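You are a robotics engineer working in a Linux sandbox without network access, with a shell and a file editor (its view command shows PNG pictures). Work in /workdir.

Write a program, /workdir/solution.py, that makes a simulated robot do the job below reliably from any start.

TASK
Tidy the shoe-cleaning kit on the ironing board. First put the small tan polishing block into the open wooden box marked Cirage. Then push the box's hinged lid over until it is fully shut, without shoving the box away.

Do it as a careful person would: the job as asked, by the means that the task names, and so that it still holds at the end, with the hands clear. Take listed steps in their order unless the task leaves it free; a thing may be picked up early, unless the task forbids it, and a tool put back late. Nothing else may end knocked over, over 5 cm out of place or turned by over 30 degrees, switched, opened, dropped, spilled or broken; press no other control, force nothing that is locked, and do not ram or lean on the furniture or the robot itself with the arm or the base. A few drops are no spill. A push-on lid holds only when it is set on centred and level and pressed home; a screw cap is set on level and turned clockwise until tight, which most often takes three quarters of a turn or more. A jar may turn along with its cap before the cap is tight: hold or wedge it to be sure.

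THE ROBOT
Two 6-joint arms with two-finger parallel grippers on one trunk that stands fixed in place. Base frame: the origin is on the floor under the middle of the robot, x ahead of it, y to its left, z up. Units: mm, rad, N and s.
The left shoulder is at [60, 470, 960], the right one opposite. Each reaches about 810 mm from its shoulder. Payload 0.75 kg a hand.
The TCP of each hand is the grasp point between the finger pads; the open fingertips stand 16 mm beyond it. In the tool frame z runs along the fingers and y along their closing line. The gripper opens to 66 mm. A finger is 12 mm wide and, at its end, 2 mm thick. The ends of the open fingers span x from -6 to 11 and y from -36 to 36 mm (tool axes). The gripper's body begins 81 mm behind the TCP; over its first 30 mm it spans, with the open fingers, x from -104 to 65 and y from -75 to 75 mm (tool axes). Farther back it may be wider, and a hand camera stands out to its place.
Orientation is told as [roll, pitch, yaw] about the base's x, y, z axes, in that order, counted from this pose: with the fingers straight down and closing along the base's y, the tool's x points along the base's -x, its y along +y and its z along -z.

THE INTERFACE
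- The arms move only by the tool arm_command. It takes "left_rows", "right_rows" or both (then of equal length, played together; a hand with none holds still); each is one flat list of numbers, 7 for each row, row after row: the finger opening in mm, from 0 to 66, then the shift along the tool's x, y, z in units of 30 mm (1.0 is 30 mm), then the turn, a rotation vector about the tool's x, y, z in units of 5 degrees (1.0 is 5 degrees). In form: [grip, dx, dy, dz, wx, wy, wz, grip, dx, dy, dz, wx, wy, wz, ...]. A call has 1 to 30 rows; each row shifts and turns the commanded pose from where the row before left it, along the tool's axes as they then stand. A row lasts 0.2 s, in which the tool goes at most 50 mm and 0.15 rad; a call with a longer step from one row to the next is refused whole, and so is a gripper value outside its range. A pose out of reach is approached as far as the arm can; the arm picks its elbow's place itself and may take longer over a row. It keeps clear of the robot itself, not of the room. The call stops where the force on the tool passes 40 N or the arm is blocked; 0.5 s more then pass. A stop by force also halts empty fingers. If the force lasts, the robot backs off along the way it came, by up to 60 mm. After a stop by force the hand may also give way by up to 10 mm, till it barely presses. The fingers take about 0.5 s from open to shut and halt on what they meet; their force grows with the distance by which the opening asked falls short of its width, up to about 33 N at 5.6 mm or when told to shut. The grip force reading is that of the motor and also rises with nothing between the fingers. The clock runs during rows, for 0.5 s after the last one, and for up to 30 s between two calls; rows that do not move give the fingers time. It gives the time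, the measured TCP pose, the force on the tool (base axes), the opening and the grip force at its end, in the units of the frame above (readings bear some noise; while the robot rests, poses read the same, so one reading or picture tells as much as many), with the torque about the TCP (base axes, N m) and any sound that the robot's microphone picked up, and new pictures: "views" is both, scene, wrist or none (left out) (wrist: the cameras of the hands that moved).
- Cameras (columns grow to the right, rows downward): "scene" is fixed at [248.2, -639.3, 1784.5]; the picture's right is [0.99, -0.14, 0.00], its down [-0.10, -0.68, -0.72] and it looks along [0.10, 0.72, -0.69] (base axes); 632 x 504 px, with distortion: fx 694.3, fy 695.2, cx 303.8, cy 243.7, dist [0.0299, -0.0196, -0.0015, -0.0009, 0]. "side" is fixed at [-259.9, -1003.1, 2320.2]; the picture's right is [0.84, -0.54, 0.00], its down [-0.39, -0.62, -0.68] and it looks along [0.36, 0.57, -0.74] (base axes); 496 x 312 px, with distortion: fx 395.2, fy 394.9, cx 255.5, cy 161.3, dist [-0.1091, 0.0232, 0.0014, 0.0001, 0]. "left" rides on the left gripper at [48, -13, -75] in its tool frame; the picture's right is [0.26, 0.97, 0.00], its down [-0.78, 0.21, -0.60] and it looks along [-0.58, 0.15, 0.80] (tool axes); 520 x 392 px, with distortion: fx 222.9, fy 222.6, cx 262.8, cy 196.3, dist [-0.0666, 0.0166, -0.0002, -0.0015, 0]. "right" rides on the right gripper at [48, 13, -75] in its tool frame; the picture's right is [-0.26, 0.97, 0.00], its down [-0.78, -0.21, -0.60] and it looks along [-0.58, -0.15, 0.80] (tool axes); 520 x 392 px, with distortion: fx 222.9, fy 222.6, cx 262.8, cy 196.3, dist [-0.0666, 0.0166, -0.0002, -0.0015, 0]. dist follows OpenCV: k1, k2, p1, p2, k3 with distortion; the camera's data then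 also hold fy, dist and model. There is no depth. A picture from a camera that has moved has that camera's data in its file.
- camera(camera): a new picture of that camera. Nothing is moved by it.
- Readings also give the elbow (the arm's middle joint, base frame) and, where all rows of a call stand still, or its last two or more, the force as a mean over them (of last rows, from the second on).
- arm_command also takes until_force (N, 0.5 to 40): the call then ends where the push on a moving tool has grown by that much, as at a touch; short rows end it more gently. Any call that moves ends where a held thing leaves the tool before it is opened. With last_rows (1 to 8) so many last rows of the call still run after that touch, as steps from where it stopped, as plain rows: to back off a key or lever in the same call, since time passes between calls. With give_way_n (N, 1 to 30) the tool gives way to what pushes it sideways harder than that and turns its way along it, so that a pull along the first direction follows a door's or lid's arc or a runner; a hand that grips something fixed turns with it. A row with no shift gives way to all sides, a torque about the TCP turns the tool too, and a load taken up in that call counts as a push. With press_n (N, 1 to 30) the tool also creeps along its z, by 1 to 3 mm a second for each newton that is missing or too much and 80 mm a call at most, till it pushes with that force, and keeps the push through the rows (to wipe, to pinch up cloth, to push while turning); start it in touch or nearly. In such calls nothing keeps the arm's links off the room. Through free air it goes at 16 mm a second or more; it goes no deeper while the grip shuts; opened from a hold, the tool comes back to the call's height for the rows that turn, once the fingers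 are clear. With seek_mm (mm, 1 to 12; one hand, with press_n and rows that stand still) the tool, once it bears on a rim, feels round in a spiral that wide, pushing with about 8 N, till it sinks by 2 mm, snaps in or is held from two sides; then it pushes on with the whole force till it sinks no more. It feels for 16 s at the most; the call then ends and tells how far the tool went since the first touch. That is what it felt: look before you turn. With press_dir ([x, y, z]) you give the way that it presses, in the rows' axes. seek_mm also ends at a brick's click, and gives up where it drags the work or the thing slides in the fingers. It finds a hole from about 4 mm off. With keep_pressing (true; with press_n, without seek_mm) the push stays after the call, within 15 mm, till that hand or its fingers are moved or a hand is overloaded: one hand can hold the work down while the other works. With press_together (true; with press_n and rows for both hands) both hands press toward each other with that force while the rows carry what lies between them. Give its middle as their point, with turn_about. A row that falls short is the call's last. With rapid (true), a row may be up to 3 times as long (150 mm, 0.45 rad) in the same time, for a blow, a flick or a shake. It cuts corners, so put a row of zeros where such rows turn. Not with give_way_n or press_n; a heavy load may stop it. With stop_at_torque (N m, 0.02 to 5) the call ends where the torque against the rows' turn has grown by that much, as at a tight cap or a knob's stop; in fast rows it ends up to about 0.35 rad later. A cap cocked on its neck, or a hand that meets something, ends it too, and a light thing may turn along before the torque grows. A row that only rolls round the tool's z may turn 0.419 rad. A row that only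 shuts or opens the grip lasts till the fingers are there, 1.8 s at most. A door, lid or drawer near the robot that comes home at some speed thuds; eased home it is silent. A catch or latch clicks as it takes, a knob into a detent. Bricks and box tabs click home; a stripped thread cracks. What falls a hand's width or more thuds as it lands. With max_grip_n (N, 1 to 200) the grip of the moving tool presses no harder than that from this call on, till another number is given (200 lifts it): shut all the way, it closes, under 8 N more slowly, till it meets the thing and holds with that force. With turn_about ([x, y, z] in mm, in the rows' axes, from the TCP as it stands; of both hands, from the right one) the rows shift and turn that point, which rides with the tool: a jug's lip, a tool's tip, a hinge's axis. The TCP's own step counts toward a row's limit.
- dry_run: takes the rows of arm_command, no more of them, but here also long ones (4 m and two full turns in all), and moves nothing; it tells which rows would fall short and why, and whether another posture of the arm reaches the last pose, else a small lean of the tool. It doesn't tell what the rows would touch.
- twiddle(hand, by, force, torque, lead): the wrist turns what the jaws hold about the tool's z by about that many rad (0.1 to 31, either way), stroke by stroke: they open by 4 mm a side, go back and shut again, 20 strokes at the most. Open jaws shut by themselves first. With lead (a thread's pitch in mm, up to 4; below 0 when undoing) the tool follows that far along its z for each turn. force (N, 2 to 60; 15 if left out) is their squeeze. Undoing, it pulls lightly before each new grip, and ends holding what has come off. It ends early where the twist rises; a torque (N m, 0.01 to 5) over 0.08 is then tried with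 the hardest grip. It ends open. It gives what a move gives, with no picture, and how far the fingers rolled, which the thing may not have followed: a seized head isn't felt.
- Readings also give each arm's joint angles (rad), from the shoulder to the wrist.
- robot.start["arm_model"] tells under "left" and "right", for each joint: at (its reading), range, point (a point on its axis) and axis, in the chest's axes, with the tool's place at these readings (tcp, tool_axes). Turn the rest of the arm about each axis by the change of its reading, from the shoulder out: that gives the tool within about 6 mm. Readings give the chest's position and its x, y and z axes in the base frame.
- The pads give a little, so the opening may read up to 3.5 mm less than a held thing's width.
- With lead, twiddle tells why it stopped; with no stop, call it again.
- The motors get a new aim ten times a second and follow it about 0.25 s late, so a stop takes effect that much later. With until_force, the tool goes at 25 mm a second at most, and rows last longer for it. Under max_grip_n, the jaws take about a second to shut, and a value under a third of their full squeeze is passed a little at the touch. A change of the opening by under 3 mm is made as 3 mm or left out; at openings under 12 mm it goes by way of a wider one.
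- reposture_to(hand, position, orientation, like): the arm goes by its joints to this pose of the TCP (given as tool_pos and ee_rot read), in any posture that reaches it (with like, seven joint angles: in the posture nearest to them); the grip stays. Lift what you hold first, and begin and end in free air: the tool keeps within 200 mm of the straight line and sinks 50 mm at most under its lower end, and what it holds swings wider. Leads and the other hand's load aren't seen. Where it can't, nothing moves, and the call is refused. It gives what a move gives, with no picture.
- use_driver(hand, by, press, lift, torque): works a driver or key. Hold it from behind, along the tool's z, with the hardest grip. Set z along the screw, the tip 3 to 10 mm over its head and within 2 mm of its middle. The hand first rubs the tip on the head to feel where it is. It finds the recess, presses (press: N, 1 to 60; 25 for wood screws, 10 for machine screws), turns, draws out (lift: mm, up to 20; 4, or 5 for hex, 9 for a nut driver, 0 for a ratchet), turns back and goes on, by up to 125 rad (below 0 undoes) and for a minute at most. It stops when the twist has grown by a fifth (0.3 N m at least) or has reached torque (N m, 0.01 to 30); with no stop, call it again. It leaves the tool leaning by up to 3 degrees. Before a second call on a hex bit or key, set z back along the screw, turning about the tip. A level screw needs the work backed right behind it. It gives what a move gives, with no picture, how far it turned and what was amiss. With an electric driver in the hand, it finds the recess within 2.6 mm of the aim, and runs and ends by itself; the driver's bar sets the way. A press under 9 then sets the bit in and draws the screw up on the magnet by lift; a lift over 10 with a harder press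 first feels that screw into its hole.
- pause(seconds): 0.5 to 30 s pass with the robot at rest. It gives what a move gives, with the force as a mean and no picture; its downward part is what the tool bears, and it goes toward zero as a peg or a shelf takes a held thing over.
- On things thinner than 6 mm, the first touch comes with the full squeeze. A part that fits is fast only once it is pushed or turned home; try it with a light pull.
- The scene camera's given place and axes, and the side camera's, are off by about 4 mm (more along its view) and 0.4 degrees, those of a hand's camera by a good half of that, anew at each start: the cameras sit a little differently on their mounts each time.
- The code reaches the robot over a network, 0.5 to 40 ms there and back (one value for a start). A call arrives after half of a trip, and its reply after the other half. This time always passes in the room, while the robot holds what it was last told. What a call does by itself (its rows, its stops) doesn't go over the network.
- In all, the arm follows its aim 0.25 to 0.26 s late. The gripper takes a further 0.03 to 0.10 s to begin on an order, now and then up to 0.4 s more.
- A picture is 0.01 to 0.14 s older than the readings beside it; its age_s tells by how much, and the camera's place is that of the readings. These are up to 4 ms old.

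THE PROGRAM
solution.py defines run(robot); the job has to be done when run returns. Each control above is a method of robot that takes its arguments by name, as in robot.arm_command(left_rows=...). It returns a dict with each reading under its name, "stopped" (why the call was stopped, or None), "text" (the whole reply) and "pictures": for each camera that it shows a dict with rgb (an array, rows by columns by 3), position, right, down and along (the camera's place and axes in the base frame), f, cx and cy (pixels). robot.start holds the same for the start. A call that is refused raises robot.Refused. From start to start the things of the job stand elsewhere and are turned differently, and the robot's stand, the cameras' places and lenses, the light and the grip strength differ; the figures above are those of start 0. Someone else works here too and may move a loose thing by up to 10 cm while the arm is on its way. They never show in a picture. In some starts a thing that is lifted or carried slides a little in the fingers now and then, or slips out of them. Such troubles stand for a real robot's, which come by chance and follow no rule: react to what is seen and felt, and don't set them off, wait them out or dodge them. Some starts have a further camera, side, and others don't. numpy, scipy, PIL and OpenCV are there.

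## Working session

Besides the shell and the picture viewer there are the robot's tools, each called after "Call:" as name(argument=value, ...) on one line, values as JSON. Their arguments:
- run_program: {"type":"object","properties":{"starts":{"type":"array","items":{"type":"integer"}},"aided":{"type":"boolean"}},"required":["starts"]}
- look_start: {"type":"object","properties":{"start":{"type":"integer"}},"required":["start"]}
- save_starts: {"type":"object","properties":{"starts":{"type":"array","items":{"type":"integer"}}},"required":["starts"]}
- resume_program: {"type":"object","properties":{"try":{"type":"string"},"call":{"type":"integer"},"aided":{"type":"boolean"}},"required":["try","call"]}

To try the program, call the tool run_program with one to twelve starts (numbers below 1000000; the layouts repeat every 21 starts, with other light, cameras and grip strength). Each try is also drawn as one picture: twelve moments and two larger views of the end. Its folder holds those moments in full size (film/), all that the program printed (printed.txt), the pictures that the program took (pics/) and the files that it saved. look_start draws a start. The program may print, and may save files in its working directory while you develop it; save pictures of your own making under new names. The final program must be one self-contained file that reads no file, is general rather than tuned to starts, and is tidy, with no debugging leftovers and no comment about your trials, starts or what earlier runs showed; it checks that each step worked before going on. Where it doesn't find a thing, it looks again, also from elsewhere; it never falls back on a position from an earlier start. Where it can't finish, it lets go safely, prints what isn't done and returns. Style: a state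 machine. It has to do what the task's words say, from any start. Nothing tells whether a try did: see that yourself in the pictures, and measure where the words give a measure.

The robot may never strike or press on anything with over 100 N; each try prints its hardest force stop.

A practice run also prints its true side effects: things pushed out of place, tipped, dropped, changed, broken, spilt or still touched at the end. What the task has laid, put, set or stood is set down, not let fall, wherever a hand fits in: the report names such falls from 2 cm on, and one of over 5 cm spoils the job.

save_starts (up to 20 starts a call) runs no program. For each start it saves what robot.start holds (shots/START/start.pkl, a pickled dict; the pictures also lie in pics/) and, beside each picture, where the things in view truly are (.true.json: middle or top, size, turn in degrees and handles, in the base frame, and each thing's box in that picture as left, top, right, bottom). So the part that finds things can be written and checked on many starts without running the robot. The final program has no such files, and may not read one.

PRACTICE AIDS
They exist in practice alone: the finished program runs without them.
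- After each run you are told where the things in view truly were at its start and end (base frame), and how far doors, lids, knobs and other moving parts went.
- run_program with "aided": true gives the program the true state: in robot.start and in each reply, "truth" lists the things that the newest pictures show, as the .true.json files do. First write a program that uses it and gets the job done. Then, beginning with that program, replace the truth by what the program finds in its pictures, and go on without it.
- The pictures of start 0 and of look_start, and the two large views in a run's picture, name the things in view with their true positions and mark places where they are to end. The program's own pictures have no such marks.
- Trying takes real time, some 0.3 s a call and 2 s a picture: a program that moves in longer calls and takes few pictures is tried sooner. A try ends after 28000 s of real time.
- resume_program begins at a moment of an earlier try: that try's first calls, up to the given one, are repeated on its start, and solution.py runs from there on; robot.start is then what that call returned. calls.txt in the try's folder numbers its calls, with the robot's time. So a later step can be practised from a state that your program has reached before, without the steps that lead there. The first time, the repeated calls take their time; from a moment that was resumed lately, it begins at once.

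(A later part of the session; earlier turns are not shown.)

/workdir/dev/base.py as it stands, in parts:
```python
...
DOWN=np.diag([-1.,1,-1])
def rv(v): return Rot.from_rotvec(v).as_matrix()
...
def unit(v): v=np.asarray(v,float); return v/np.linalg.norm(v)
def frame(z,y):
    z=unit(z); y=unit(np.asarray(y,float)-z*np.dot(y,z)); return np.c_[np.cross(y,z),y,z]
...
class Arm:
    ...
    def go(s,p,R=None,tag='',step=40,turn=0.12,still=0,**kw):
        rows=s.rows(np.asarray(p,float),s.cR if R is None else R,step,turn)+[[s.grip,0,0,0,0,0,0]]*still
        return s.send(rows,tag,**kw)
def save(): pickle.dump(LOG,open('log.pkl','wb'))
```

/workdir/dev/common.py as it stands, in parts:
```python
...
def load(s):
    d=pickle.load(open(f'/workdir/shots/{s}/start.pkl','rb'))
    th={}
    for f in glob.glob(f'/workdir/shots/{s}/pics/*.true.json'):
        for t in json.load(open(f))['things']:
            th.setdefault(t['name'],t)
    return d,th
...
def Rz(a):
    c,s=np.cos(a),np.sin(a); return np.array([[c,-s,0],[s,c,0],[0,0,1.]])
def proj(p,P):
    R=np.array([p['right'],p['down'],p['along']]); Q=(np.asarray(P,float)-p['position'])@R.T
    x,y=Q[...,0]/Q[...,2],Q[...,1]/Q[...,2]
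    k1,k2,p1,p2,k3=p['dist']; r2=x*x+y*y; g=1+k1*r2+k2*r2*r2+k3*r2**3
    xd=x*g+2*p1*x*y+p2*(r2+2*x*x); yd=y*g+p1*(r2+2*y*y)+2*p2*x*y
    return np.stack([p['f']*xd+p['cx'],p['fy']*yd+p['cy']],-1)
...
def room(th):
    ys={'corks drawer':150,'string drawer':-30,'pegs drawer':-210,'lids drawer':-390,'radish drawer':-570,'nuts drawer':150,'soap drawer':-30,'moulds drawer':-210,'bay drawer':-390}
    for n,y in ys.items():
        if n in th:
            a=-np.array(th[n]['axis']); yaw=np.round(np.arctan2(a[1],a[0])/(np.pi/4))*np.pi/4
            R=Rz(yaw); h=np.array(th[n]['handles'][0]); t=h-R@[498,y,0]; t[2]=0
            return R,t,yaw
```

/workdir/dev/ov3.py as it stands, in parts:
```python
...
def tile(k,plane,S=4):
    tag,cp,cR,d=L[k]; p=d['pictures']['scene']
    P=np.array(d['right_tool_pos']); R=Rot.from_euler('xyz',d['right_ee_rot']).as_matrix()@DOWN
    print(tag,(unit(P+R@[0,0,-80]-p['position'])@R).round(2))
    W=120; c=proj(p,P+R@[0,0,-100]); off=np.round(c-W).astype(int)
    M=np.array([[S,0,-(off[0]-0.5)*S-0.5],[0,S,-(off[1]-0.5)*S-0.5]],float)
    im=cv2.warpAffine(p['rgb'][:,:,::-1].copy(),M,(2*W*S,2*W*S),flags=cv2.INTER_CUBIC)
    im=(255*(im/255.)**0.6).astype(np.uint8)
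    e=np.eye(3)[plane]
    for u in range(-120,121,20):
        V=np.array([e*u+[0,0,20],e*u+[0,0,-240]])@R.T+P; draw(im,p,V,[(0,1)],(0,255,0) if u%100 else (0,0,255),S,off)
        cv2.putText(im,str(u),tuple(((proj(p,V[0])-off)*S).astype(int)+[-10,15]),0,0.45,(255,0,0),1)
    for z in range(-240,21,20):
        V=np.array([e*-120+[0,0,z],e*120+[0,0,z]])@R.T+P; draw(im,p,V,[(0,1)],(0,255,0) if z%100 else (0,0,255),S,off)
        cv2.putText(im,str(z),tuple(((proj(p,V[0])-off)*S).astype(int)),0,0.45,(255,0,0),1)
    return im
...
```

View /workdir/dev/o.png

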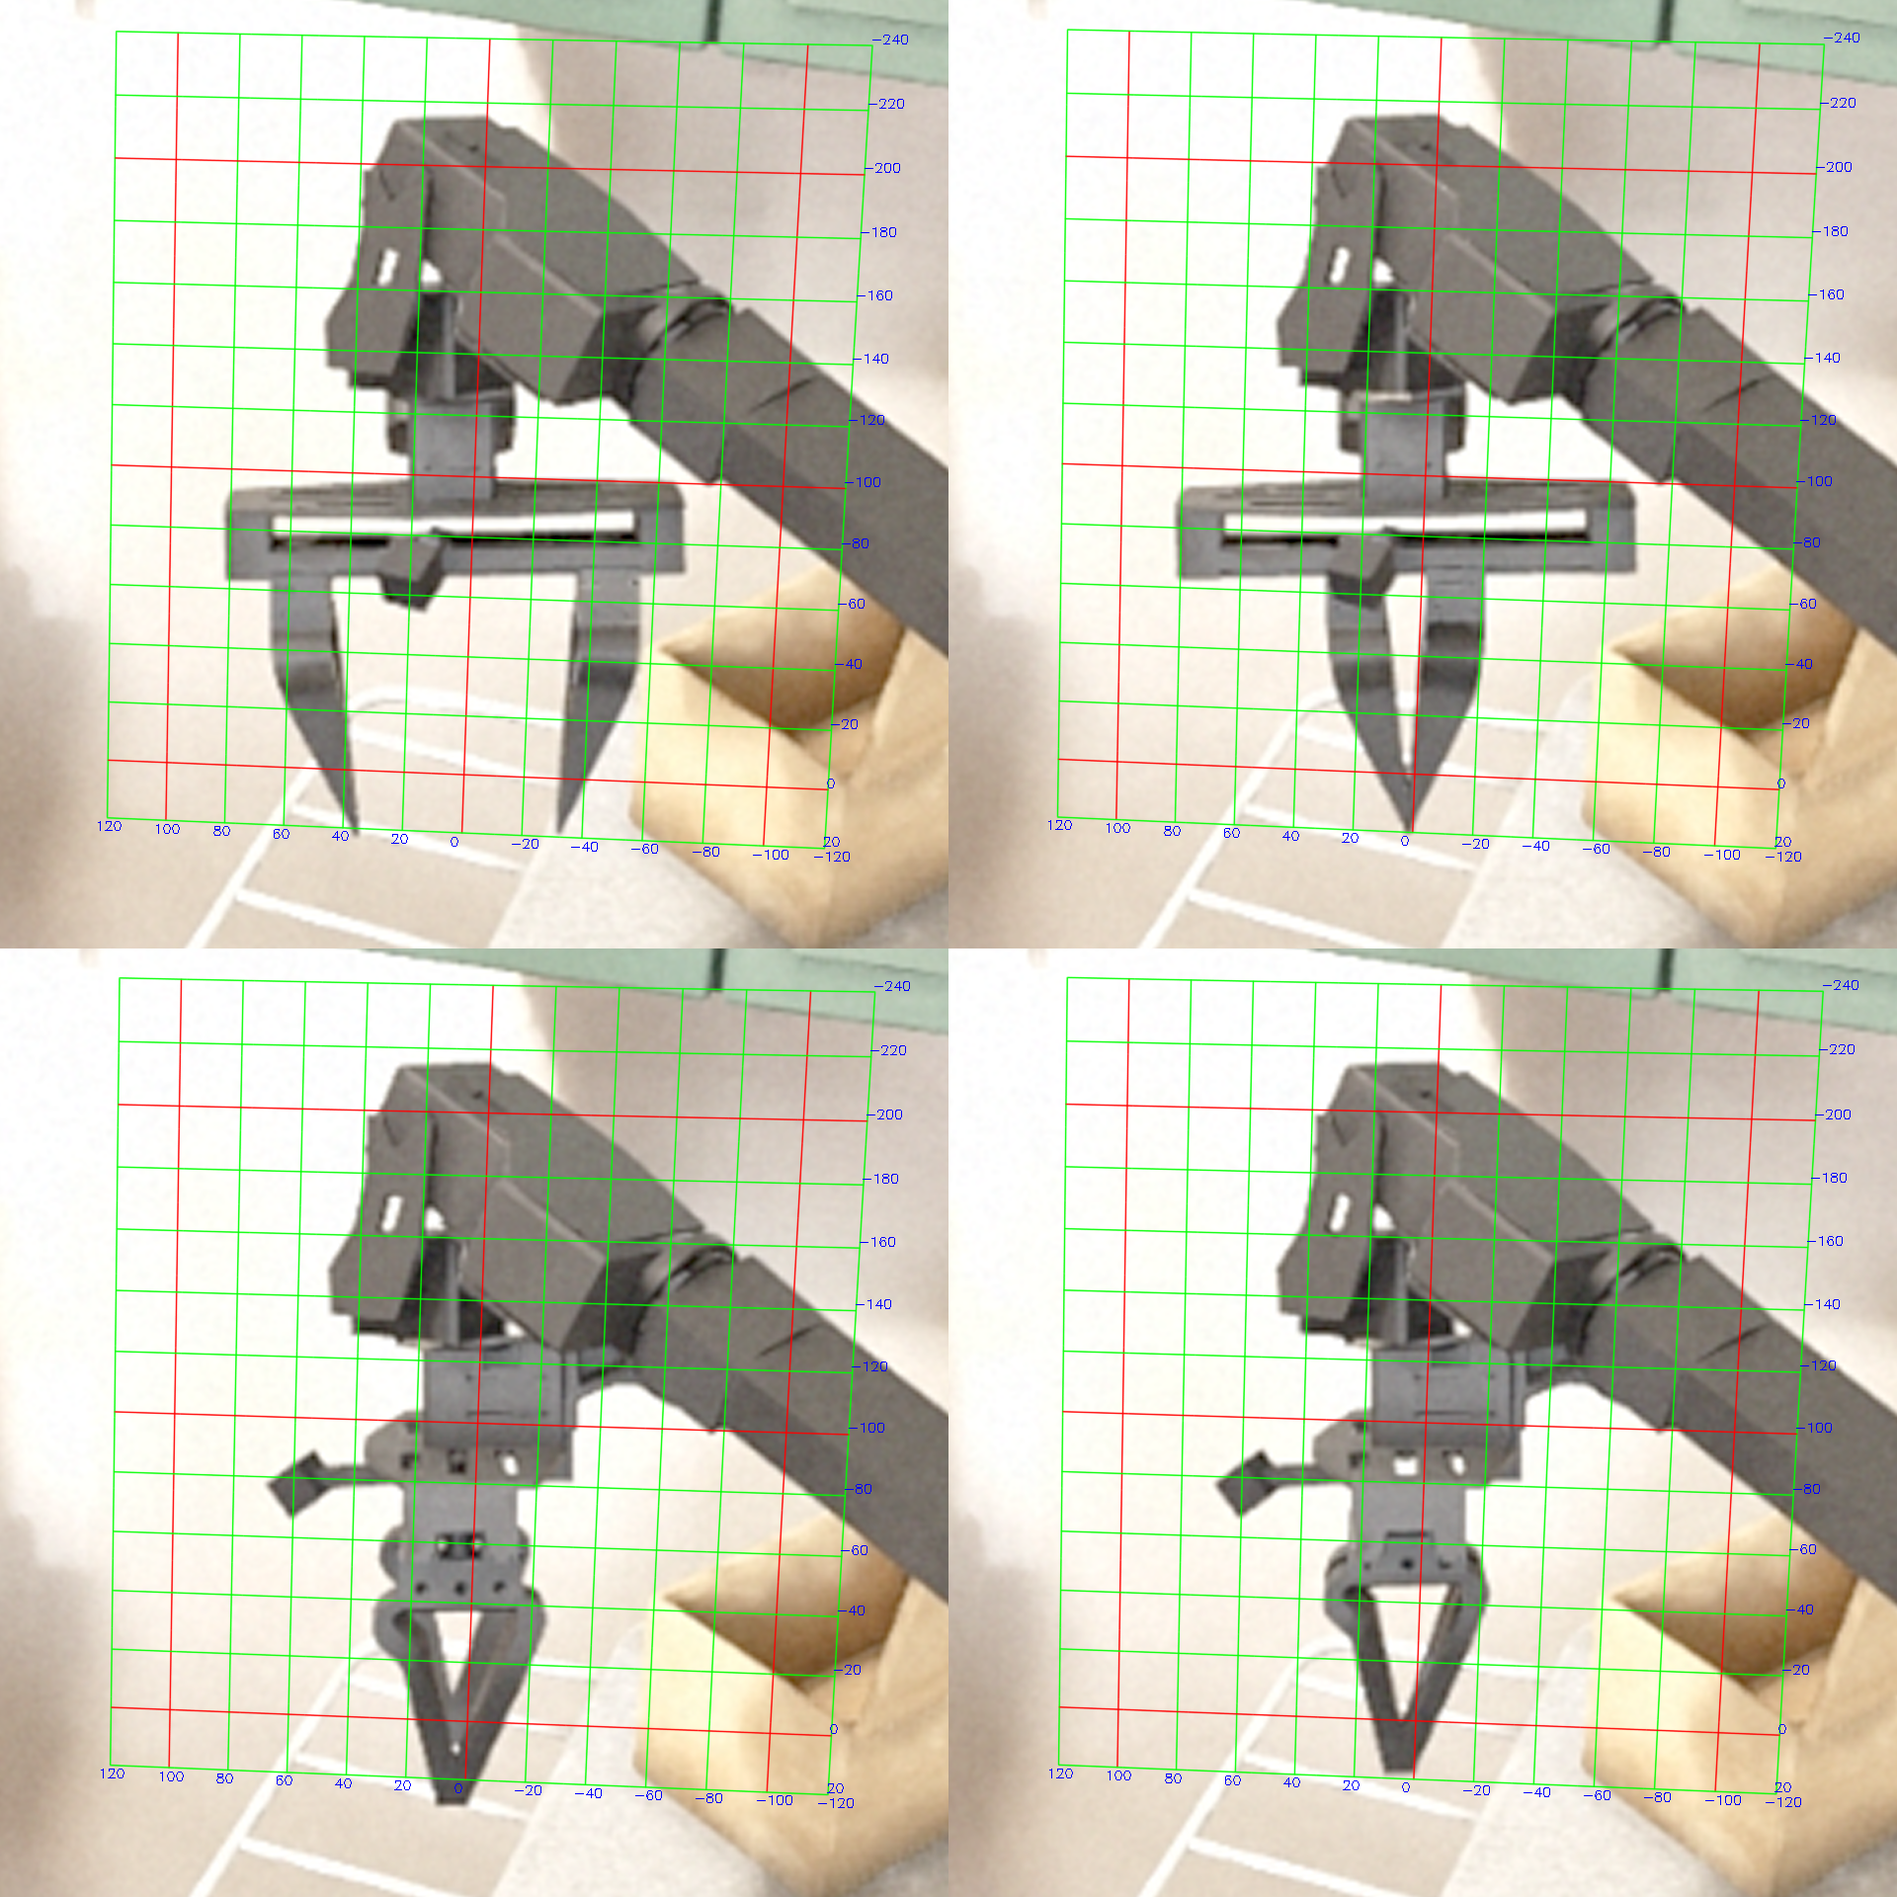

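```bash
cd /workdir/dev; cat > e2.py <<'EOF'
def T(d,n):
    for t in d.get('truth',[]):
        if t['name']==n: return t
def run(robot):
    a=Arm(robot,'left')
    box=T(robot.start,'shoe polish box'); lid=T(robot.start,'shoe polish box lid')
    Rb=rv([0,0,np.radians(box['yaw'])]); piv=np.array(lid['pivot'])
    def lp(ang,rho,off,x=0):
        al=np.radians(ang); return piv+Rb@np.array([x,-rho*np.cos(al)+off*np.sin(al),rho*np.sin(al)+off*np.cos(al)])
    h=unit([piv[0]-60,piv[1]-470,0])
    z=unit(h*np.sin(np.radians(55))+[0,0,-np.cos(np.radians(55))])
    R=frame(z,np.cross([0,0,1],h))
    a.grip=66
    a.go([260,260,1130],DOWN,tag='a',views='both')
    a.go([330,200,1110],frame(unit(z+[0,0,-1.5]),np.cross([0,0,1],h)),tag='a',views='both')
    a.grip=0
    a.go(lp(100,95,50)-16*z,R,tag='b',views='both')
    for ang in [104,98,92,86,80,74,68,60,50,40,30,20,10,5,0,-3]:
        d=a.go(lp(ang,95,9)-16*z,R,tag=f'ang{ang}',step=6,views='both')
        print('   lid',T(d,'shoe polish box lid')['now'],T(d,'shoe polish box')['centre'],T(d,'shoe polish box')['yaw'],[k for k in d if 'sound' in k or 'hear' in k], d['text'][-150:].replace('\n','|'))
    d=a.go(a.cp-80*z,R,tag='back',views='both')
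    print('   lid',T(d,'shoe polish box lid'))
    save()
EOF
cat base.py e2.py > ../solution.py
```

```text
(no output)
```

Call:
run_program(starts=[16], aided=true)

```text
start 16: the program ran to its end; ended at 22 s after 20 calls; force stops 0; side effects: none; picture: runs/004_start16/film.png
truly, at the start (base frame, mm): felt polishing block middle [352.0, 85.0, 895.0], turned -3.0 degrees; shoe polish box middle [513.0, 157.0, 929.0], turned 105.0 degrees; shoe polish box lid middle [440.0, 137.0, 1039.0], turned to 100.3 degrees (shut 0.0, open 105.0); corks drawer middle [451.0, 380.0, 1316.0], slid to 0.0 (shut 0.0, open 133.0); string drawer middle [578.0, 253.0, 1316.0], slid to 0.0 (shut 0.0, open 133.0); nuts drawer middle [451.0, 380.0, 1466.0], slid to 0.0 (shut 0.0, open 133.0); soap drawer middle [578.0, 253.0, 1466.0], slid to 0.0 (shut 0.0, open 133.0)
truly, at the end (base frame, mm): felt polishing block middle [352.0, 85.0, 895.0], turned -3.0 degrees; shoe polish box middle [513.0, 157.0, 929.0], turned 105.0 degrees; shoe polish box lid middle [514.0, 157.0, 983.0], turned to -0.0 degrees (shut 0.0, open 105.0); string drawer middle [578.0, 253.0, 1316.0], slid to 0.0 (shut 0.0, open 133.0); corks drawer middle [451.0, 380.0, 1316.0], slid to 0.0 (shut 0.0, open 133.0); creased napkin middle [669.0, -30.0, 880.0], its own corners [[496.0, -24.0, 880.0], [647.0, -192.0, 883.0], [821.0, -40.0, 880.0], [672.0, 127.0, 881.0]], 100% lying open; pegs drawer middle [706.0, 126.0, 1316.0], slid to 0.0 (shut 0.0, open 133.0); soap drawer middle [578.0, 253.0, 1466.0], slid to 0.0 (shut 0.0, open 133.0)
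truly, parts that move: shoe polish box lid turns from 0 (shut) to 105 (open) degrees: 100.3 at the start, -0 to 100.3 on the way, -0 at the end; corks drawer slides from 0 (shut) to 133 (open) mm: 0 at the start, 0 to 0 on the way, 0 at the end; string drawer slides from 0 (shut) to 133 (open) mm: 0 at the start, 0 to 0 on the way, 0 at the end; nuts drawer slides from 0 (shut) to 133 (open) mm: 0 at the start, 0 to 0 on the way, 0 at the end; soap drawer slides from 0 (shut) to 133 (open) mm: 0 at the start, 0 to 0 on the way, 0 at the end; back kitchen light switch turns from -22 (shut) to 22 (open) degrees: 22 at the start, 22 to 22 on the way, 22 at the end; pegs drawer slides from 0 (shut) to 133 (open) mm: 0 at the start, 0 to 0 on the way, 0 at the end
ot [ 0.1  0.7 -0.2] F [-13.8, 6.4, -1.2] w 0.0 23.0 q [0.534, 0.131, 0.0, 1.751, 0.421, 0.347, -0.49] None
   lid -0.0 [513.0, 157.0, 929.0] 105.0 [] allow a turn about the tool's z of: [2.443, -3.491]|chest position: [-0.1, 0.0, 959.8]|chest axes: [[1.0, 0.0, 0.0], [0.0, 1.0, 0.0], [0.0, 0.0, 1.0]]
ang20 t 17.7 cmd [ 527.2  171.7 1029.1] err [-3.6 -0.5  0.6] rot [-0.1  0.5 -0.2] F [-9.4, 5.0, 1.4] w 0.0 23.1 q [0.517, 0.164, 0.0, 1.749, 0.506, 0.319, -0.585] None
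   lid -0.0 [513.0, 157.0, 929.0] 105.0 [] allow a turn about the tool's z of: [2.443, -3.665]|chest position: [-0.1, 0.0, 959.8]|chest axes: [[1.0, 0.0, 0.0], [0.0, 1.0, 0.0], [0.0, 0.0, 1.0]]
ang10 t 18.8 cmd [ 532.8  173.2 1013.5] err [-1.3 -2.   5.7] rot [-0.5 -0.1 -0.2] F [1.4, -1.0, 6.2] w 0.0 23.4 q [0.506, 0.195, 0.0, 1.749, 0.604, 0.288, -0.691] None
   lid -0.0 [513.0, 157.0, 929.0] 105.0 [] allow a turn about the tool's z of: [2.269, -3.665]|chest position: [-0.1, 0.0, 959.8]|chest axes: [[1.0, 0.0, 0.0], [0.0, 1.0, 0.0], [0.0, 0.0, 1.0]]
ang5 t 19.7 cmd [ 534.6  173.7 1005.4] err [-1.  -2.1  6.1] rot [-0.6 -0.2 -0.3] F [2.4, -0.8, 6.6] w 0.0 23.2 q [0.503, 0.211, 0.0, 1.756, 0.663, 0.272, -0.754] None
   lid -0.0 [513.0, 157.0, 929.0] 105.0 []  allow a turn about the tool's z of: [2.269, -3.84]|chest position: [-0.1, 0.0, 959.8]|chest axes: [[1.0, 0.0, 0.0], [0.0, 1.0, 0.0], [0.0, 0.0, 1.0]]
ang0 t 20.7 cmd [535.7 174.  997.2] err [-0.9 -2.2  6.8] rot [-0.6 -0.2 -0.3] F [2.8, -0.6, 6.0] w 0.0 23.1 q [0.501, 0.223, 0.0, 1.766, 0.721, 0.255, -0.815] None
   lid -0.0 [513.0, 157.0, 929.0] 105.0 []  allow a turn about the tool's z of: [2.269, -3.84]|chest position: [-0.1, 0.0, 959.8]|chest axes: [[1.0, 0.0, 0.0], [0.0, 1.0, 0.0], [0.0, 0.0, 1.0]]
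ang-3 t 21.4 cmd [536.  174.1 992.2] err [ 0.1 -2.6 11.2] rot [-0.9 -0.7 -0.3] F [1.9, -0.8, 7.6] w 0.0 22.9 q [0.501, 0.227, 0.0, 1.77, 0.764, 0.243, -0.859] None
   lid -0.0 [513.0, 157.0, 929.0] 105.0 [] a turn about the tool's z of: [2.094, -3.84]|chest position: [-0.1, 0.0, 959.8]|chest axes: [[1.0, 0.0, 0.0001], [0.0, 1.0, 0.0], [-0.0001, 0.0, 1.0]]
back t 22.3 cmd [ 485.7  216.1 1038.1] err [  3.3  -3.  -10. ] rot [ 0.   1.  -0.1] F [13.4, -7.6, -1.7] w 0.0 23.1 q [0.463, 0.014, 0.0, 1.946, 0.672, 0.316, -0.778] None
   lid {'name': 'shoe polish box lid', 'centre': [514.0, 157.0, 983.0], 'handles': [[578.0, 175.0, 984.0]], 'moves': 'turns', 'axis': [0.26, -0.97, 0.0], 'pivot': [455.0, 141.0, 979.0], 'now': -0.0, 'shut_open': [0.0, 105.0]}
```

```bash
cd /workdir/runs/004_start16; cut -c1-170 printed.txt | sed -e 's/allow a turn.*//' | head -44
```

```text
a t 1.1 cmd [ 260.  260. 1130.] err [ 1.9 -2.9 -2.3] rot [ 0.6  0.8 -0.1] F [9.0, -10.5, 9.8] w 66.0 0.1 q [0.81, -0.185, 0.0, 1.548, 0.003, 1.796, 0.81] None
a t 3.2 cmd [ 330.  200. 1110.] err [-1.6  1.4  5.4] rot [-0.4 -0.4  0.2] F [0.5, -2.0, 8.7] w 66.0 0.0 q [0.808, -0.173, 0.0, 1.627, -0.042, 1.306, 0.117] None
b t 4.7 cmd [ 380.4  132.4 1073.1] err [0.2 2.6 6.3] rot [-0.4  0.1  0.4] F [1.4, -0.7, 7.7] w 0.0 24.0 q [0.869, -0.162, 0.0, 1.976, -0.38, 0.4, 0.461] None
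ang104 t 6.4 cmd [ 413.3  141.2 1078.2] err [-3.7  2.1 -1. ] rot [0.2 0.4 0.1] F [-10.8, 9.2, -2.7] w 0.0 23.1 q [0.78, -0.115, 0.0, 1.929, -0.183, 0.384, 0.222] None
   lid 100.3 [513.0, 157.0, 929.0] 105.0 [] 
ang98 t 7.4 cmd [ 422.6  143.7 1081. ] err [-3.7  0.9 -0. ] rot [-0.2  0.1 -0.1] F [-12.5, 9.2, -7.0] w 0.0 22.5 q [0.756, -0.101, 0.0, 1.902, -0.124, 0.384, 0.152] None
   lid 98.3 [513.0, 157.0, 929.0] 105.0 [] 
ang92 t 8.3 cmd [ 432.   146.2 1082.8] err [-4.2  0.5  0.2] rot [-0.2  0.1 -0.1] F [-11.9, 9.4, -6.8] w 0.0 22.7 q [0.731, -0.086, 0.0, 1.88, -0.07, 0.389, 0.087] None
   lid 93.8 [513.0, 157.0, 929.0] 105.0 [] 
ang86 t 9.2 cmd [ 441.7  148.8 1083.6] err [-3.3  0.7  0.5] rot [-0.1  0.1 -0.1] F [-12.6, 7.2, -6.7] w 0.0 23.1 q [0.705, -0.066, 0.0, 1.855, -0.012, 0.394, 0.017] None
   lid 88.0 [513.0, 157.0, 929.0] 105.0 [] 
ang80 t 10.2 cmd [ 451.3  151.4 1083.3] err [-3.9  1.2 -0.1] rot [-0.1  0.2 -0.1] F [-12.7, 7.9, -5.3] w 0.0 23.7 q [0.681, -0.051, 0.0, 1.838, 0.04, 0.398, -0.044] None
   lid 82.4 [513.0, 157.0, 929.0] 105.0 [] 
ang74 t 11.1 cmd [ 460.9  153.9 1082. ] err [-4.2  0.7  0.5] rot [-0.2  0.3 -0. ] F [-12.8, 8.6, -6.1] w 0.0 23.3 q [0.658, -0.031, 0.0, 1.819, 0.086, 0.398, -0.098] None
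   lid 76.8 [513.0, 157.0, 929.0] 105.0 [] 
ang68 t 12.0 cmd [ 470.3  156.5 1079.6] err [-4.3  0.1 -0.6] rot [-0.   0.4 -0. ] F [-13.2, 8.4, -4.0] w 0.0 22.7 q [0.637, -0.007, 0.0, 1.799, 0.133, 0.398, -0.154] None
   lid 70.7 [513.0, 157.0, 929.0] 105.0 [] 
ang60 t 13.2 cmd [ 482.3  159.7 1074.9] err [-4.7  0.8 -1.1] rot [ 0.1  0.6 -0.1] F [-13.3, 8.2, -4.0] w 0.0 23.3 q [0.607, 0.021, 0.0, 1.782, 0.197, 0.398, -0.23] None
   lid 36.4 [513.0, 157.0, 929.0] 105.0 [] 
ang50 t 14.3 cmd [ 496.3  163.4 1066.7] err [-4.3  0.7 -1. ] rot [ 0.1  0.6 -0.1] F [-13.0, 7.4, -1.6] w 0.0 23.1 q [0.578, 0.059, 0.0, 1.761, 0.271, 0.387, -0.316] None
   lid -0.0 [513.0, 157.0, 929.0] 105.0 ['heard']  about the tool's z of: [2.618, -3.316]|chest position: [-0.1, 0.0, 959.8]|chest axes: [[1.0, 0.0, 0.0], [0.0, 1.0, 0.0]
ang40 t 15.4 cmd [ 508.6  166.7 1056.1] err [-4.7  0.2 -1.3] rot [ 0.1  0.7 -0.1] F [-13.5, 6.7, -2.5] w 0.0 22.5 q [0.555, 0.094, 0.0, 1.752, 0.34, 0.37, -0.398] None
   lid -0.0 [513.0, 157.0, 929.0] 105.0 [] 
ang30 t 16.5 cmd [ 519.1  169.5 1043.5] err [-4.8  0.1 -1.6] rot [ 0.1  0.7 -0.2] F [-13.8, 6.4, -1.2] w 0.0 23.0 q [0.534, 0.131, 0.0, 1.751, 0.421, 0.347, -0.49] None
   lid -0.0 [513.0, 157.0, 929.0] 105.0 [] 
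ang20 t 17.7 cmd [ 527.2  171.7 1029.1] err [-3.6 -0.5  0.6] rot [-0.1  0.5 -0.2] F [-9.4, 5.0, 1.4] w 0.0 23.1 q [0.517, 0.164, 0.0, 1.749, 0.506, 0.319, -0.585] None
   lid -0.0 [513.0, 157.0, 929.0] 105.0 [] 
ang10 t 18.8 cmd [ 532.8  173.2 1013.5] err [-1.3 -2.   5.7] rot [-0.5 -0.1 -0.2] F [1.4, -1.0, 6.2] w 0.0 23.4 q [0.506, 0.195, 0.0, 1.749, 0.604, 0.288, -0.691] None
   lid -0.0 [513.0, 157.0, 929.0] 105.0 [] 
ang5 t 19.7 cmd [ 534.6  173.7 1005.4] err [-1.  -2.1  6.1] rot [-0.6 -0.2 -0.3] F [2.4, -0.8, 6.6] w 0.0 23.2 q [0.503, 0.211, 0.0, 1.756, 0.663, 0.272, -0.754] None
   lid -0.0 [513.0, 157.0, 929.0] 105.0 []  
ang0 t 20.7 cmd [535.7 174.  997.2] err [-0.9 -2.2  6.8] rot [-0.6 -0.2 -0.3] F [2.8, -0.6, 6.0] w 0.0 23.1 q [0.501, 0.223, 0.0, 1.766, 0.721, 0.255, -0.815] None
   lid -0.0 [513.0, 157.0, 929.0] 105.0 []  
ang-3 t 21.4 cmd [536.  174.1 992.2] err [ 0.1 -2.6 11.2] rot [-0.9 -0.7 -0.3] F [1.9, -0.8, 7.6] w 0.0 22.9 q [0.501, 0.227, 0.0, 1.77, 0.764, 0.243, -0.859] None
   lid -0.0 [513.0, 157.0, 929.0] 105.0 [] a turn about the tool's z of: [2.094, -3.84]|chest position: [-0.1, 0.0, 959.8]|chest axes: [[1.0, 0.0, 0.0001], [0.0, 1.0, 0.0
back t 22.3 cmd [ 485.7  216.1 1038.1] err [  3.3  -3.  -10. ] rot [ 0.   1.  -0.1] F [13.4, -7.6, -1.7] w 0.0 23.1 q [0.463, 0.014, 0.0, 1.946, 0.672, 0.316, -0.778] Non
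   lid {'name': 'shoe polish box lid', 'centre': [514.0, 157.0, 983.0], 'handles': [[578.0, 175.0, 984.0]], 'moves': 'turns', 'axis': [0.26, -0.97, 0.0], 'pivot': [455.0,
```

View /workdir/runs/004_start16/film.png

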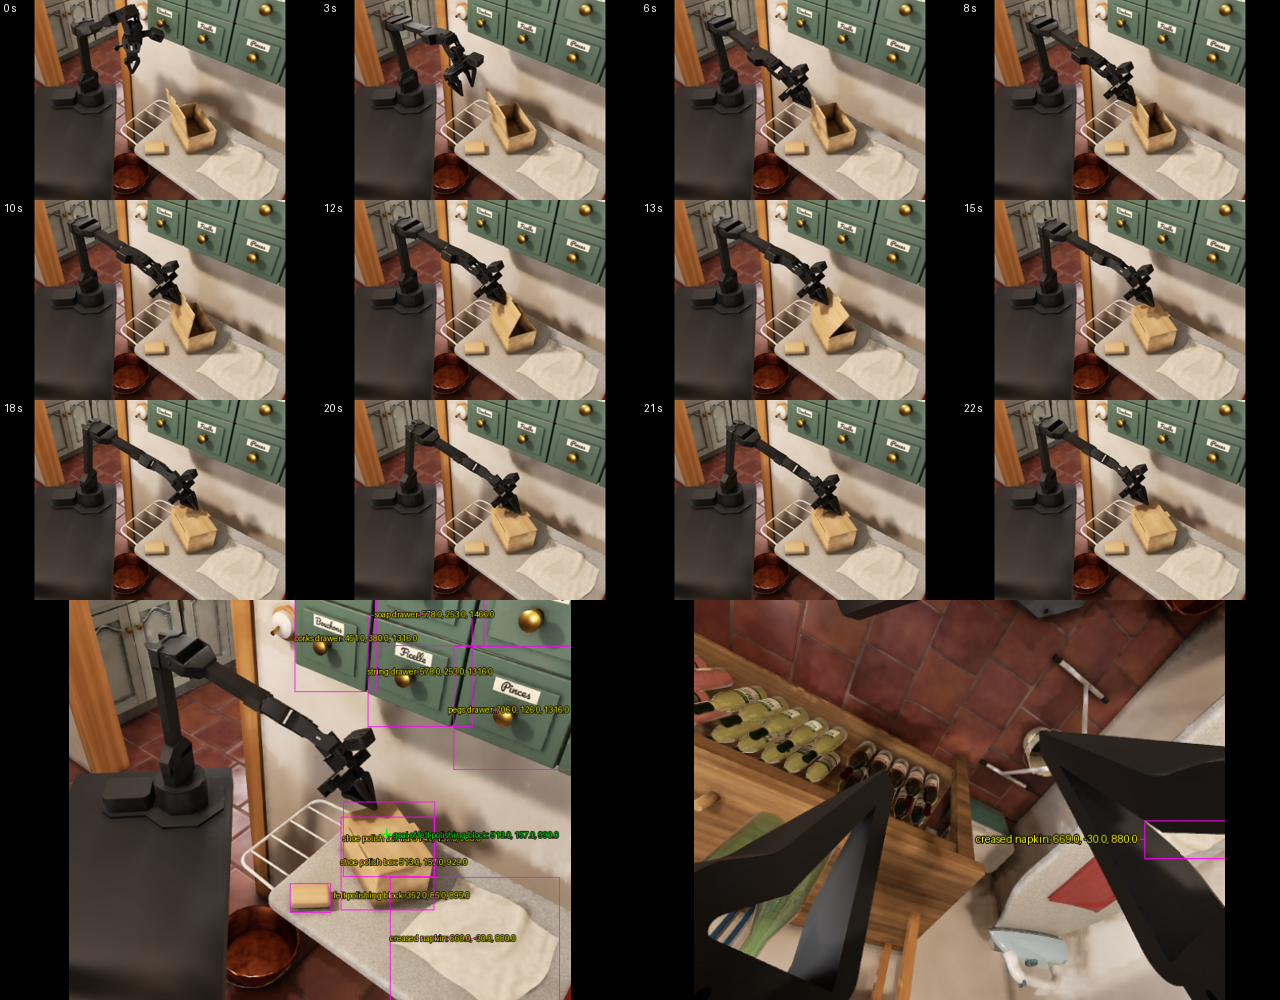

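```bash
cd /workdir/dev; cat > ortho.py <<'EOF'
from common import *
def ortho(origin,ex,ey,nx,ny,step,cams=('scene','side'),cond=lambda c:True):
    ims=[]
    U,V=np.meshgrid(np.arange(nx)*step,np.arange(ny)*step)
    P=np.array(origin,float)+U[...,None]*np.array(ex)+V[...,None]*np.array(ey)
    for s in range(40):
        d,th=load(s); R,t,yaw=room(th)
        for c in cams:
            p=d['pictures'][c]
            if not cond((p['position']-t)@R): continue
            uv=proj(p,P@R.T+t).astype(np.float32)
            im=cv2.remap(p['rgb'][:,:,::-1].astype(np.float32),uv[...,0],uv[...,1],cv2.INTER_LINEAR,borderValue=(np.nan,)*3)
            ims.append(im.astype(np.float16))
    print(len(ims))
    A=np.array(ims)
    out=np.zeros(A.shape[1:],np.uint8)
    for i in range(0,ny,50): out[i:i+50]=np.nan_to_num(np.nanmedian(A[:,i:i+50].astype(np.float32),0)).astype(np.uint8)
    return out
def grid(im,u0,su,v0,sv,step,S,g=50):
    im=cv2.resize(im,None,fx=S,fy=S,interpolation=cv2.INTER_CUBIC)
    for k in range(-40,40):
        x=int(((k*g-u0)*su/step+0.5)*S); y=int(((k*g-v0)*sv/step+0.5)*S)
        cv2.line(im,(x,0),(x,im.shape[0]),(255,255,0),1); cv2.putText(im,str(k*g),(x+2,12),0,0.45,(0,255,255),1)
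        cv2.line(im,(0,y),(im.shape[1],y),(255,255,0),1); cv2.putText(im,str(k*g),(2,y-2),0,0.45,(0,255,255),1)
    return im
import warnings; warnings.simplefilter('ignore')
a=grid(ortho([700,300,877],[0,-1,0],[-1,0,0],650,260,2,('scene',)),300,-1,700,-1,2,3)
b=grid(ortho([530,520,1720],[0,-1,0],[0,0,-1],650,280,2,cond=lambda c:c[0]<300),520,-1,1720,-1,2,3)
cv2.imwrite('o.png',np.vstack([a,b]))
EOF
python3 ortho.py
```

```text
40
68
```

View /workdir/dev/o.png

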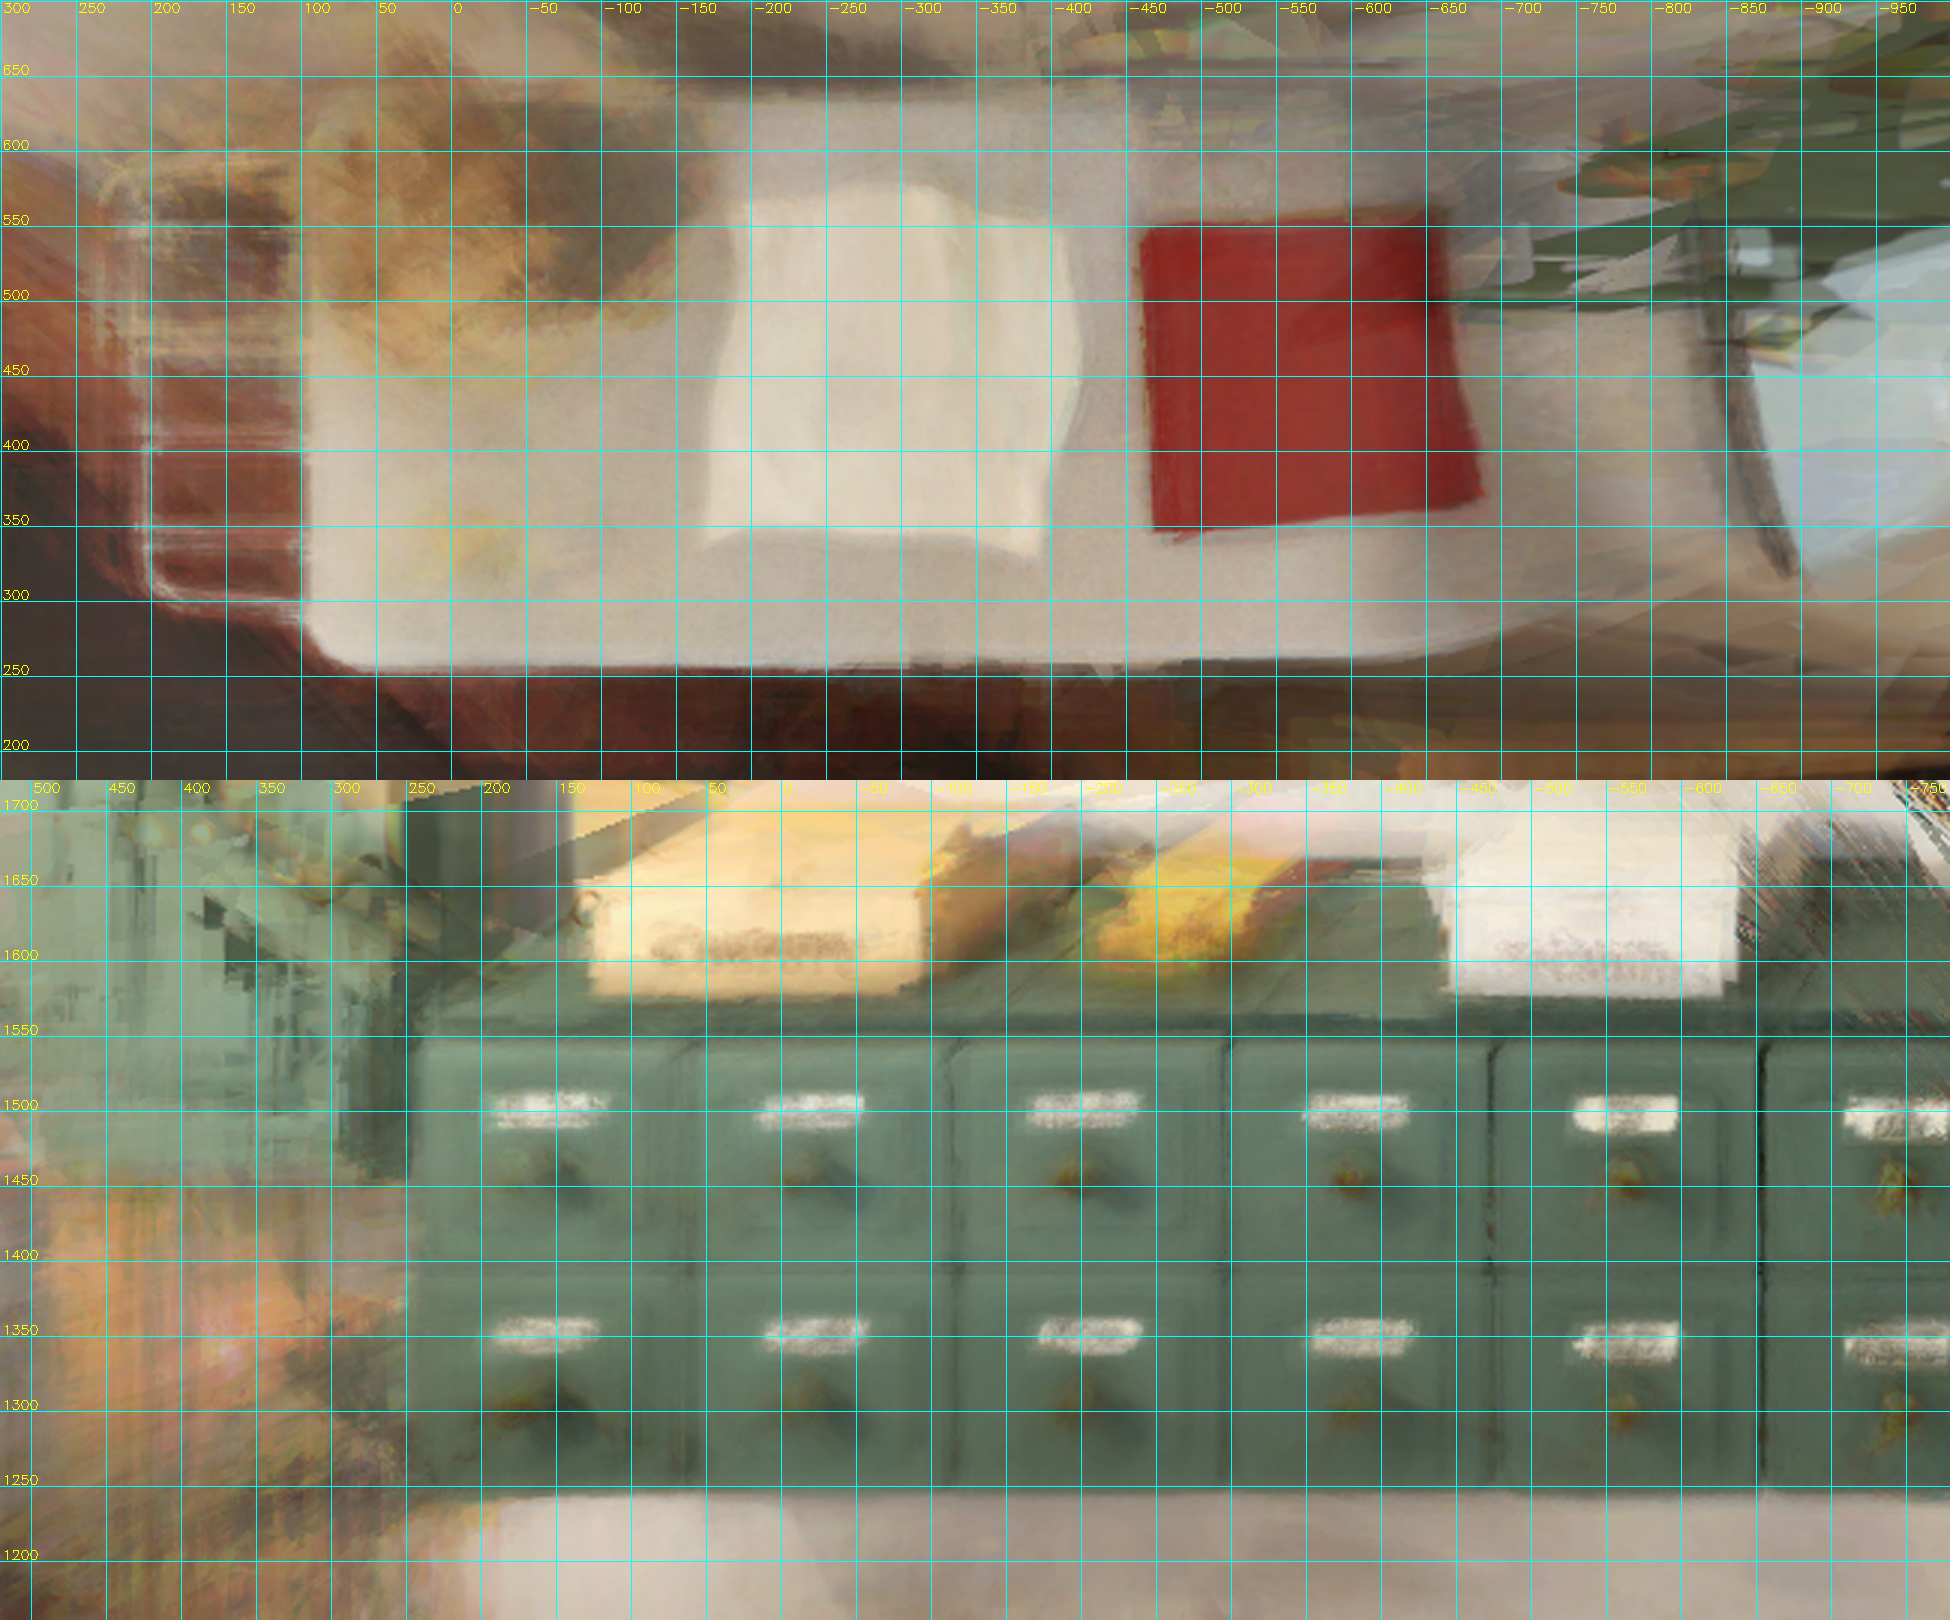

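```bash
cd /workdir/dev; cat > col.py <<'EOF'
from common import *
def feats(rgb):
    l=np.log(cv2.GaussianBlur(rgb.astype(np.float32),(0,0),0.7)+6)
    return l.mean(2),l[...,0]-l[...,1],l[...,1]-l[...,2]
def samp(p,F,P):
    uv=proj(p,P).round().astype(int); h,w=F[0].shape
    ok=(uv[:,0]>=0)&(uv[:,0]<w)&(uv[:,1]>=0)&(uv[:,1]<h)&(((P-p['position'])@p['along'])>50)
    uv=uv[ok]
    return np.array([f[uv[:,1],uv[:,0]] for f in F]).T
rng=np.random.default_rng(0)
for s in list(range(0,40,3))+[17,23,8,2]:
    d,th=load(s); R,t,yaw=room(th)
    for c in ('scene','side'):
        p=d['pictures'][c]; F=feats(p['rgb'])
        brd=samp(p,F,rng.uniform([270,-160,879],[420,80,879],(400,3))@R.T+t); w=np.median(brd,0)
        x=th['shoe polish box']; b=th['felt polishing block']
        bx=samp(p,F,rng.uniform([-75,-45,-35],[75,45,40],(800,3))@Rz(np.radians(x['yaw'])).T+x['centre'])-w
        bl=samp(p,F,rng.uniform([-25,-12,14],[25,12,16],(100,3))@Rz(np.radians(b['yaw'])).T+b['centre'])-w
        cb=samp(p,F,rng.uniform([530,-300,1260],[530,230,1540],(400,3))@R.T+t)-w
        f=lambda A,q:np.percentile(A,q,axis=0).round(2)
        print(s,c,'brd',w.round(2),'box',f(bx,10),f(bx,50),f(bx,90),'blk',f(bl,50),'cab',f(cb,50) if len(cb) else None)
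EOF
python3 col.py
```

```text
0 scene brd [5.22 0.06 0.1 ] box [-2.19  0.1   0.21] [-1.51  0.35  0.56] [-0.12  0.42  0.67] blk [0.01 0.08 0.2 ] cab [-0.52 -0.23  0.06]
0 side brd [5.21 0.06 0.1 ] box [-2.    0.11  0.22] [-1.51  0.37  0.59] [-0.17  0.44  0.69] blk [-0.03  0.09  0.21] cab [-0.54 -0.23  0.07]
3 scene brd [5.32 0.06 0.1 ] box [-1.46  0.08  0.18] [-0.34  0.14  0.25] [0.03 0.41 0.62] blk [0.01 0.09 0.22] cab [-0.53 -0.23  0.06]
3 side brd [5.37 0.06 0.12] box [-1.85  0.11  0.19] [-0.87  0.25  0.34] [-0.22  0.43  0.64] blk [0.02 0.04 0.19] cab [-0.52 -0.24  0.07]
6 scene brd [5.16 0.05 0.11] box [-1.98  0.13  0.23] [-0.65  0.22  0.32] [-0.17  0.41  0.6 ] blk [0.05 0.09 0.21] cab [-0.51 -0.25  0.05]
6 side brd [5.15 0.06 0.13] box [-0.59  0.11  0.22] [-0.21  0.15  0.25] [-0.07  0.2   0.3 ] blk [0.03 0.1  0.23] cab [-0.49 -0.26  0.05]
9 scene brd [5.23 0.08 0.11] box [-1.32  0.1   0.21] [-0.38  0.2   0.3 ] [-0.08  0.41  0.59] blk [0.03 0.1  0.23] cab [-0.53 -0.26  0.04]
9 side brd [5.18 0.05 0.09] box [-1.19  0.09  0.2 ] [-0.32  0.2   0.34] [-0.03  0.38  0.59] blk [0.01 0.11 0.25] cab [-0.53 -0.25  0.04]
12 scene brd [5.15 0.01 0.06] box [-1.59  0.06  0.15] [-0.22  0.16  0.26] [0.11 0.36 0.52] blk [-0.01  0.11  0.24] cab [-0.42 -0.25  0.05]
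12 side brd [5.1  0.09 0.08] box [-0.47  0.05  0.19] [0.   0.1  0.24] [0.16 0.25 0.4 ] blk [0.08 0.08 0.25] cab [-0.3  -0.24  0.07]
15 scene brd [5.19 0.07 0.12] box [-1.98  0.15  0.24] [-0.65  0.21  0.31] [-0.25  0.39  0.53] blk [0.03 0.1  0.22] cab [-0.47 -0.17  0.05]
15 side brd [5.11 0.08 0.14] box [-0.41  0.14  0.23] [-0.31  0.17  0.25] [-0.16  0.2   0.28] blk [0.02 0.1  0.24] cab [-0.57 -0.25  0.04]
18 scene brd [4.87 0.08 0.12] box [-0.42  0.07  0.2 ] [-0.16  0.17  0.27] [0.37 0.21 0.35] blk [0.01 0.16 0.32] cab [-0.15 -0.26  0.06]
18 side brd [5.06 0.11 0.17] box [-0.47  0.17  0.24] [-0.37  0.19  0.25] [-0.31  0.21  0.28] blk [-0.13  0.16  0.28] cab [-0.32 -0.25  0.04]
21 scene brd [5.25 0.08 0.11] box [-2.26  0.15  0.24] [-1.55  0.36  0.56] [-0.36  0.42  0.62] blk [-0.01  0.1   0.23] cab [-0.57 -0.24  0.05]
21 side brd [5.17 0.04 0.08] box [-1.87  0.1   0.22] [-0.81  0.21  0.33] [-0.14  0.41  0.65] blk [0.02 0.08 0.22] cab [-0.58 -0.25  0.06]
24 scene brd [5.26 0.04 0.07] box [-0.66  0.07  0.15] [-0.37  0.23  0.36] [0.07 0.32 0.44] blk [-0.    0.09  0.23] cab [-0.51 -0.21  0.09]
24 side brd [5.29 0.04 0.08] box [-0.55  0.07  0.15] [-0.33  0.2   0.33] [0.05 0.28 0.41] blk [-0.01  0.09  0.21] cab [-0.42 -0.2   0.08]
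27 scene brd [5.29 0.1  0.12] box [-1.85  0.11  0.21] [-0.52  0.22  0.32] [-0.09  0.43  0.63] blk [0.05 0.08 0.2 ] cab [-0.47 -0.23  0.05]
27 side brd [5.26 0.04 0.08] box [-0.33  0.1   0.2 ] [-0.22  0.14  0.24] [-0.08  0.17  0.28] blk [0.03 0.09 0.22] cab [-0.54 -0.25  0.05]
30 scene brd [5.23 0.11 0.15] box [-1.41  0.09  0.2 ] [-0.4   0.2   0.28] [-0.03  0.39  0.54] blk [0.01 0.1  0.24] cab [-0.56 -0.25  0.04]
30 side brd [5.2  0.1  0.15] box [-0.95  0.11  0.21] [-0.24  0.18  0.31] [-0.09  0.32  0.48] blk [0.02 0.1  0.26] cab [-0.54 -0.24  0.05]
33 scene brd [4.91 0.08 0.13] box [-1.5   0.09  0.21] [-0.25  0.2   0.3 ] [0.17 0.37 0.51] blk [0.1  0.13 0.25] cab [-0.36 -0.25  0.04]
33 side brd [4.96 0.12 0.13] box [-1.65  0.09  0.21] [-0.36  0.24  0.33] [0.16 0.41 0.53] blk [0.01 0.15 0.27] cab [-0.36 -0.26  0.04]
36 scene brd [5.2  0.06 0.08] box [-0.83  0.13  0.22] [-0.37  0.19  0.27] [-0.21  0.29  0.4 ] blk [0.05 0.09 0.19] cab [-0.47 -0.24  0.03]
36 side brd [5.18 0.07 0.08] box [-0.36  0.11  0.21] [-0.28  0.15  0.24] [-0.12  0.18  0.27] blk [0.01 0.1  0.23] cab [-0.52 -0.25  0.03]
39 scene brd [5.2  0.05 0.09] box [-0.44  0.16  0.22] [-0.35  0.19  0.27] [-0.25  0.22  0.29] blk [-0.16  0.16  0.29] cab [-0.32 -0.25  0.04]
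39 side brd [5.28 0.06 0.08] box [-1.07  0.13  0.22] [-0.43  0.2   0.27] [-0.25  0.34  0.52] blk [-0.15  0.14  0.28] cab [-0.39 -0.23  0.05]
17 scene brd [ 5.35 -0.18 -0.04] box [-1.63 -0.   -0.02] [-0.93  0.17  0.31] [-0.1   0.35  0.57] blk [-0.    0.09  0.21] cab [-0.61 -0.25  0.09]
17 side brd [5.35 0.03 0.1 ] box [-1.18  0.08  0.18] [-0.26  0.18  0.34] [0.02 0.34 0.55] blk [-0.02  0.1   0.24] cab [-0.43 -0.2   0.09]
23 scene brd [5.41 0.05 0.08] box [-1.24  0.01  0.17] [-0.32  0.17  0.28] [0.04 0.4  0.61] blk [-0.03  0.08  0.23] cab [-0.39 -0.18  0.07]
23 side brd [4.47 0.16 0.14] box [0.08 0.01 0.14] [0.44 0.14 0.32] [0.82 0.26 0.44] blk [0.77 0.03 0.21] cab [ 0.45 -0.19  0.06]
8 scene brd [5.21 0.18 0.16] box [-2.1  0.1  0.2] [-1.43  0.37  0.58] [-0.06  0.44  0.66] blk [0.02 0.1  0.23] cab [-0.64 -0.25  0.06]
8 side brd [5.14 0.09 0.13] box [-1.73  0.09  0.17] [-1.35  0.34  0.48] [-0.03  0.41  0.67] blk [0.01 0.1  0.24] cab [-0.56 -0.24  0.05]
2 scene brd [5.23 0.09 0.11] box [-0.65  0.07  0.17] [-0.3   0.19  0.32] [0.06 0.32 0.44] blk [-0.01  0.09  0.24] cab [-0.86 -0.18  0.14]
2 side brd [5.49 0.03 0.12] box [-1.18 -0.03  0.17] [-0.32  0.23  0.25] [-0.03  0.41  0.52] blk [-0.09  0.02  0.26] cab [-0.41 -0.13  0.05]
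```

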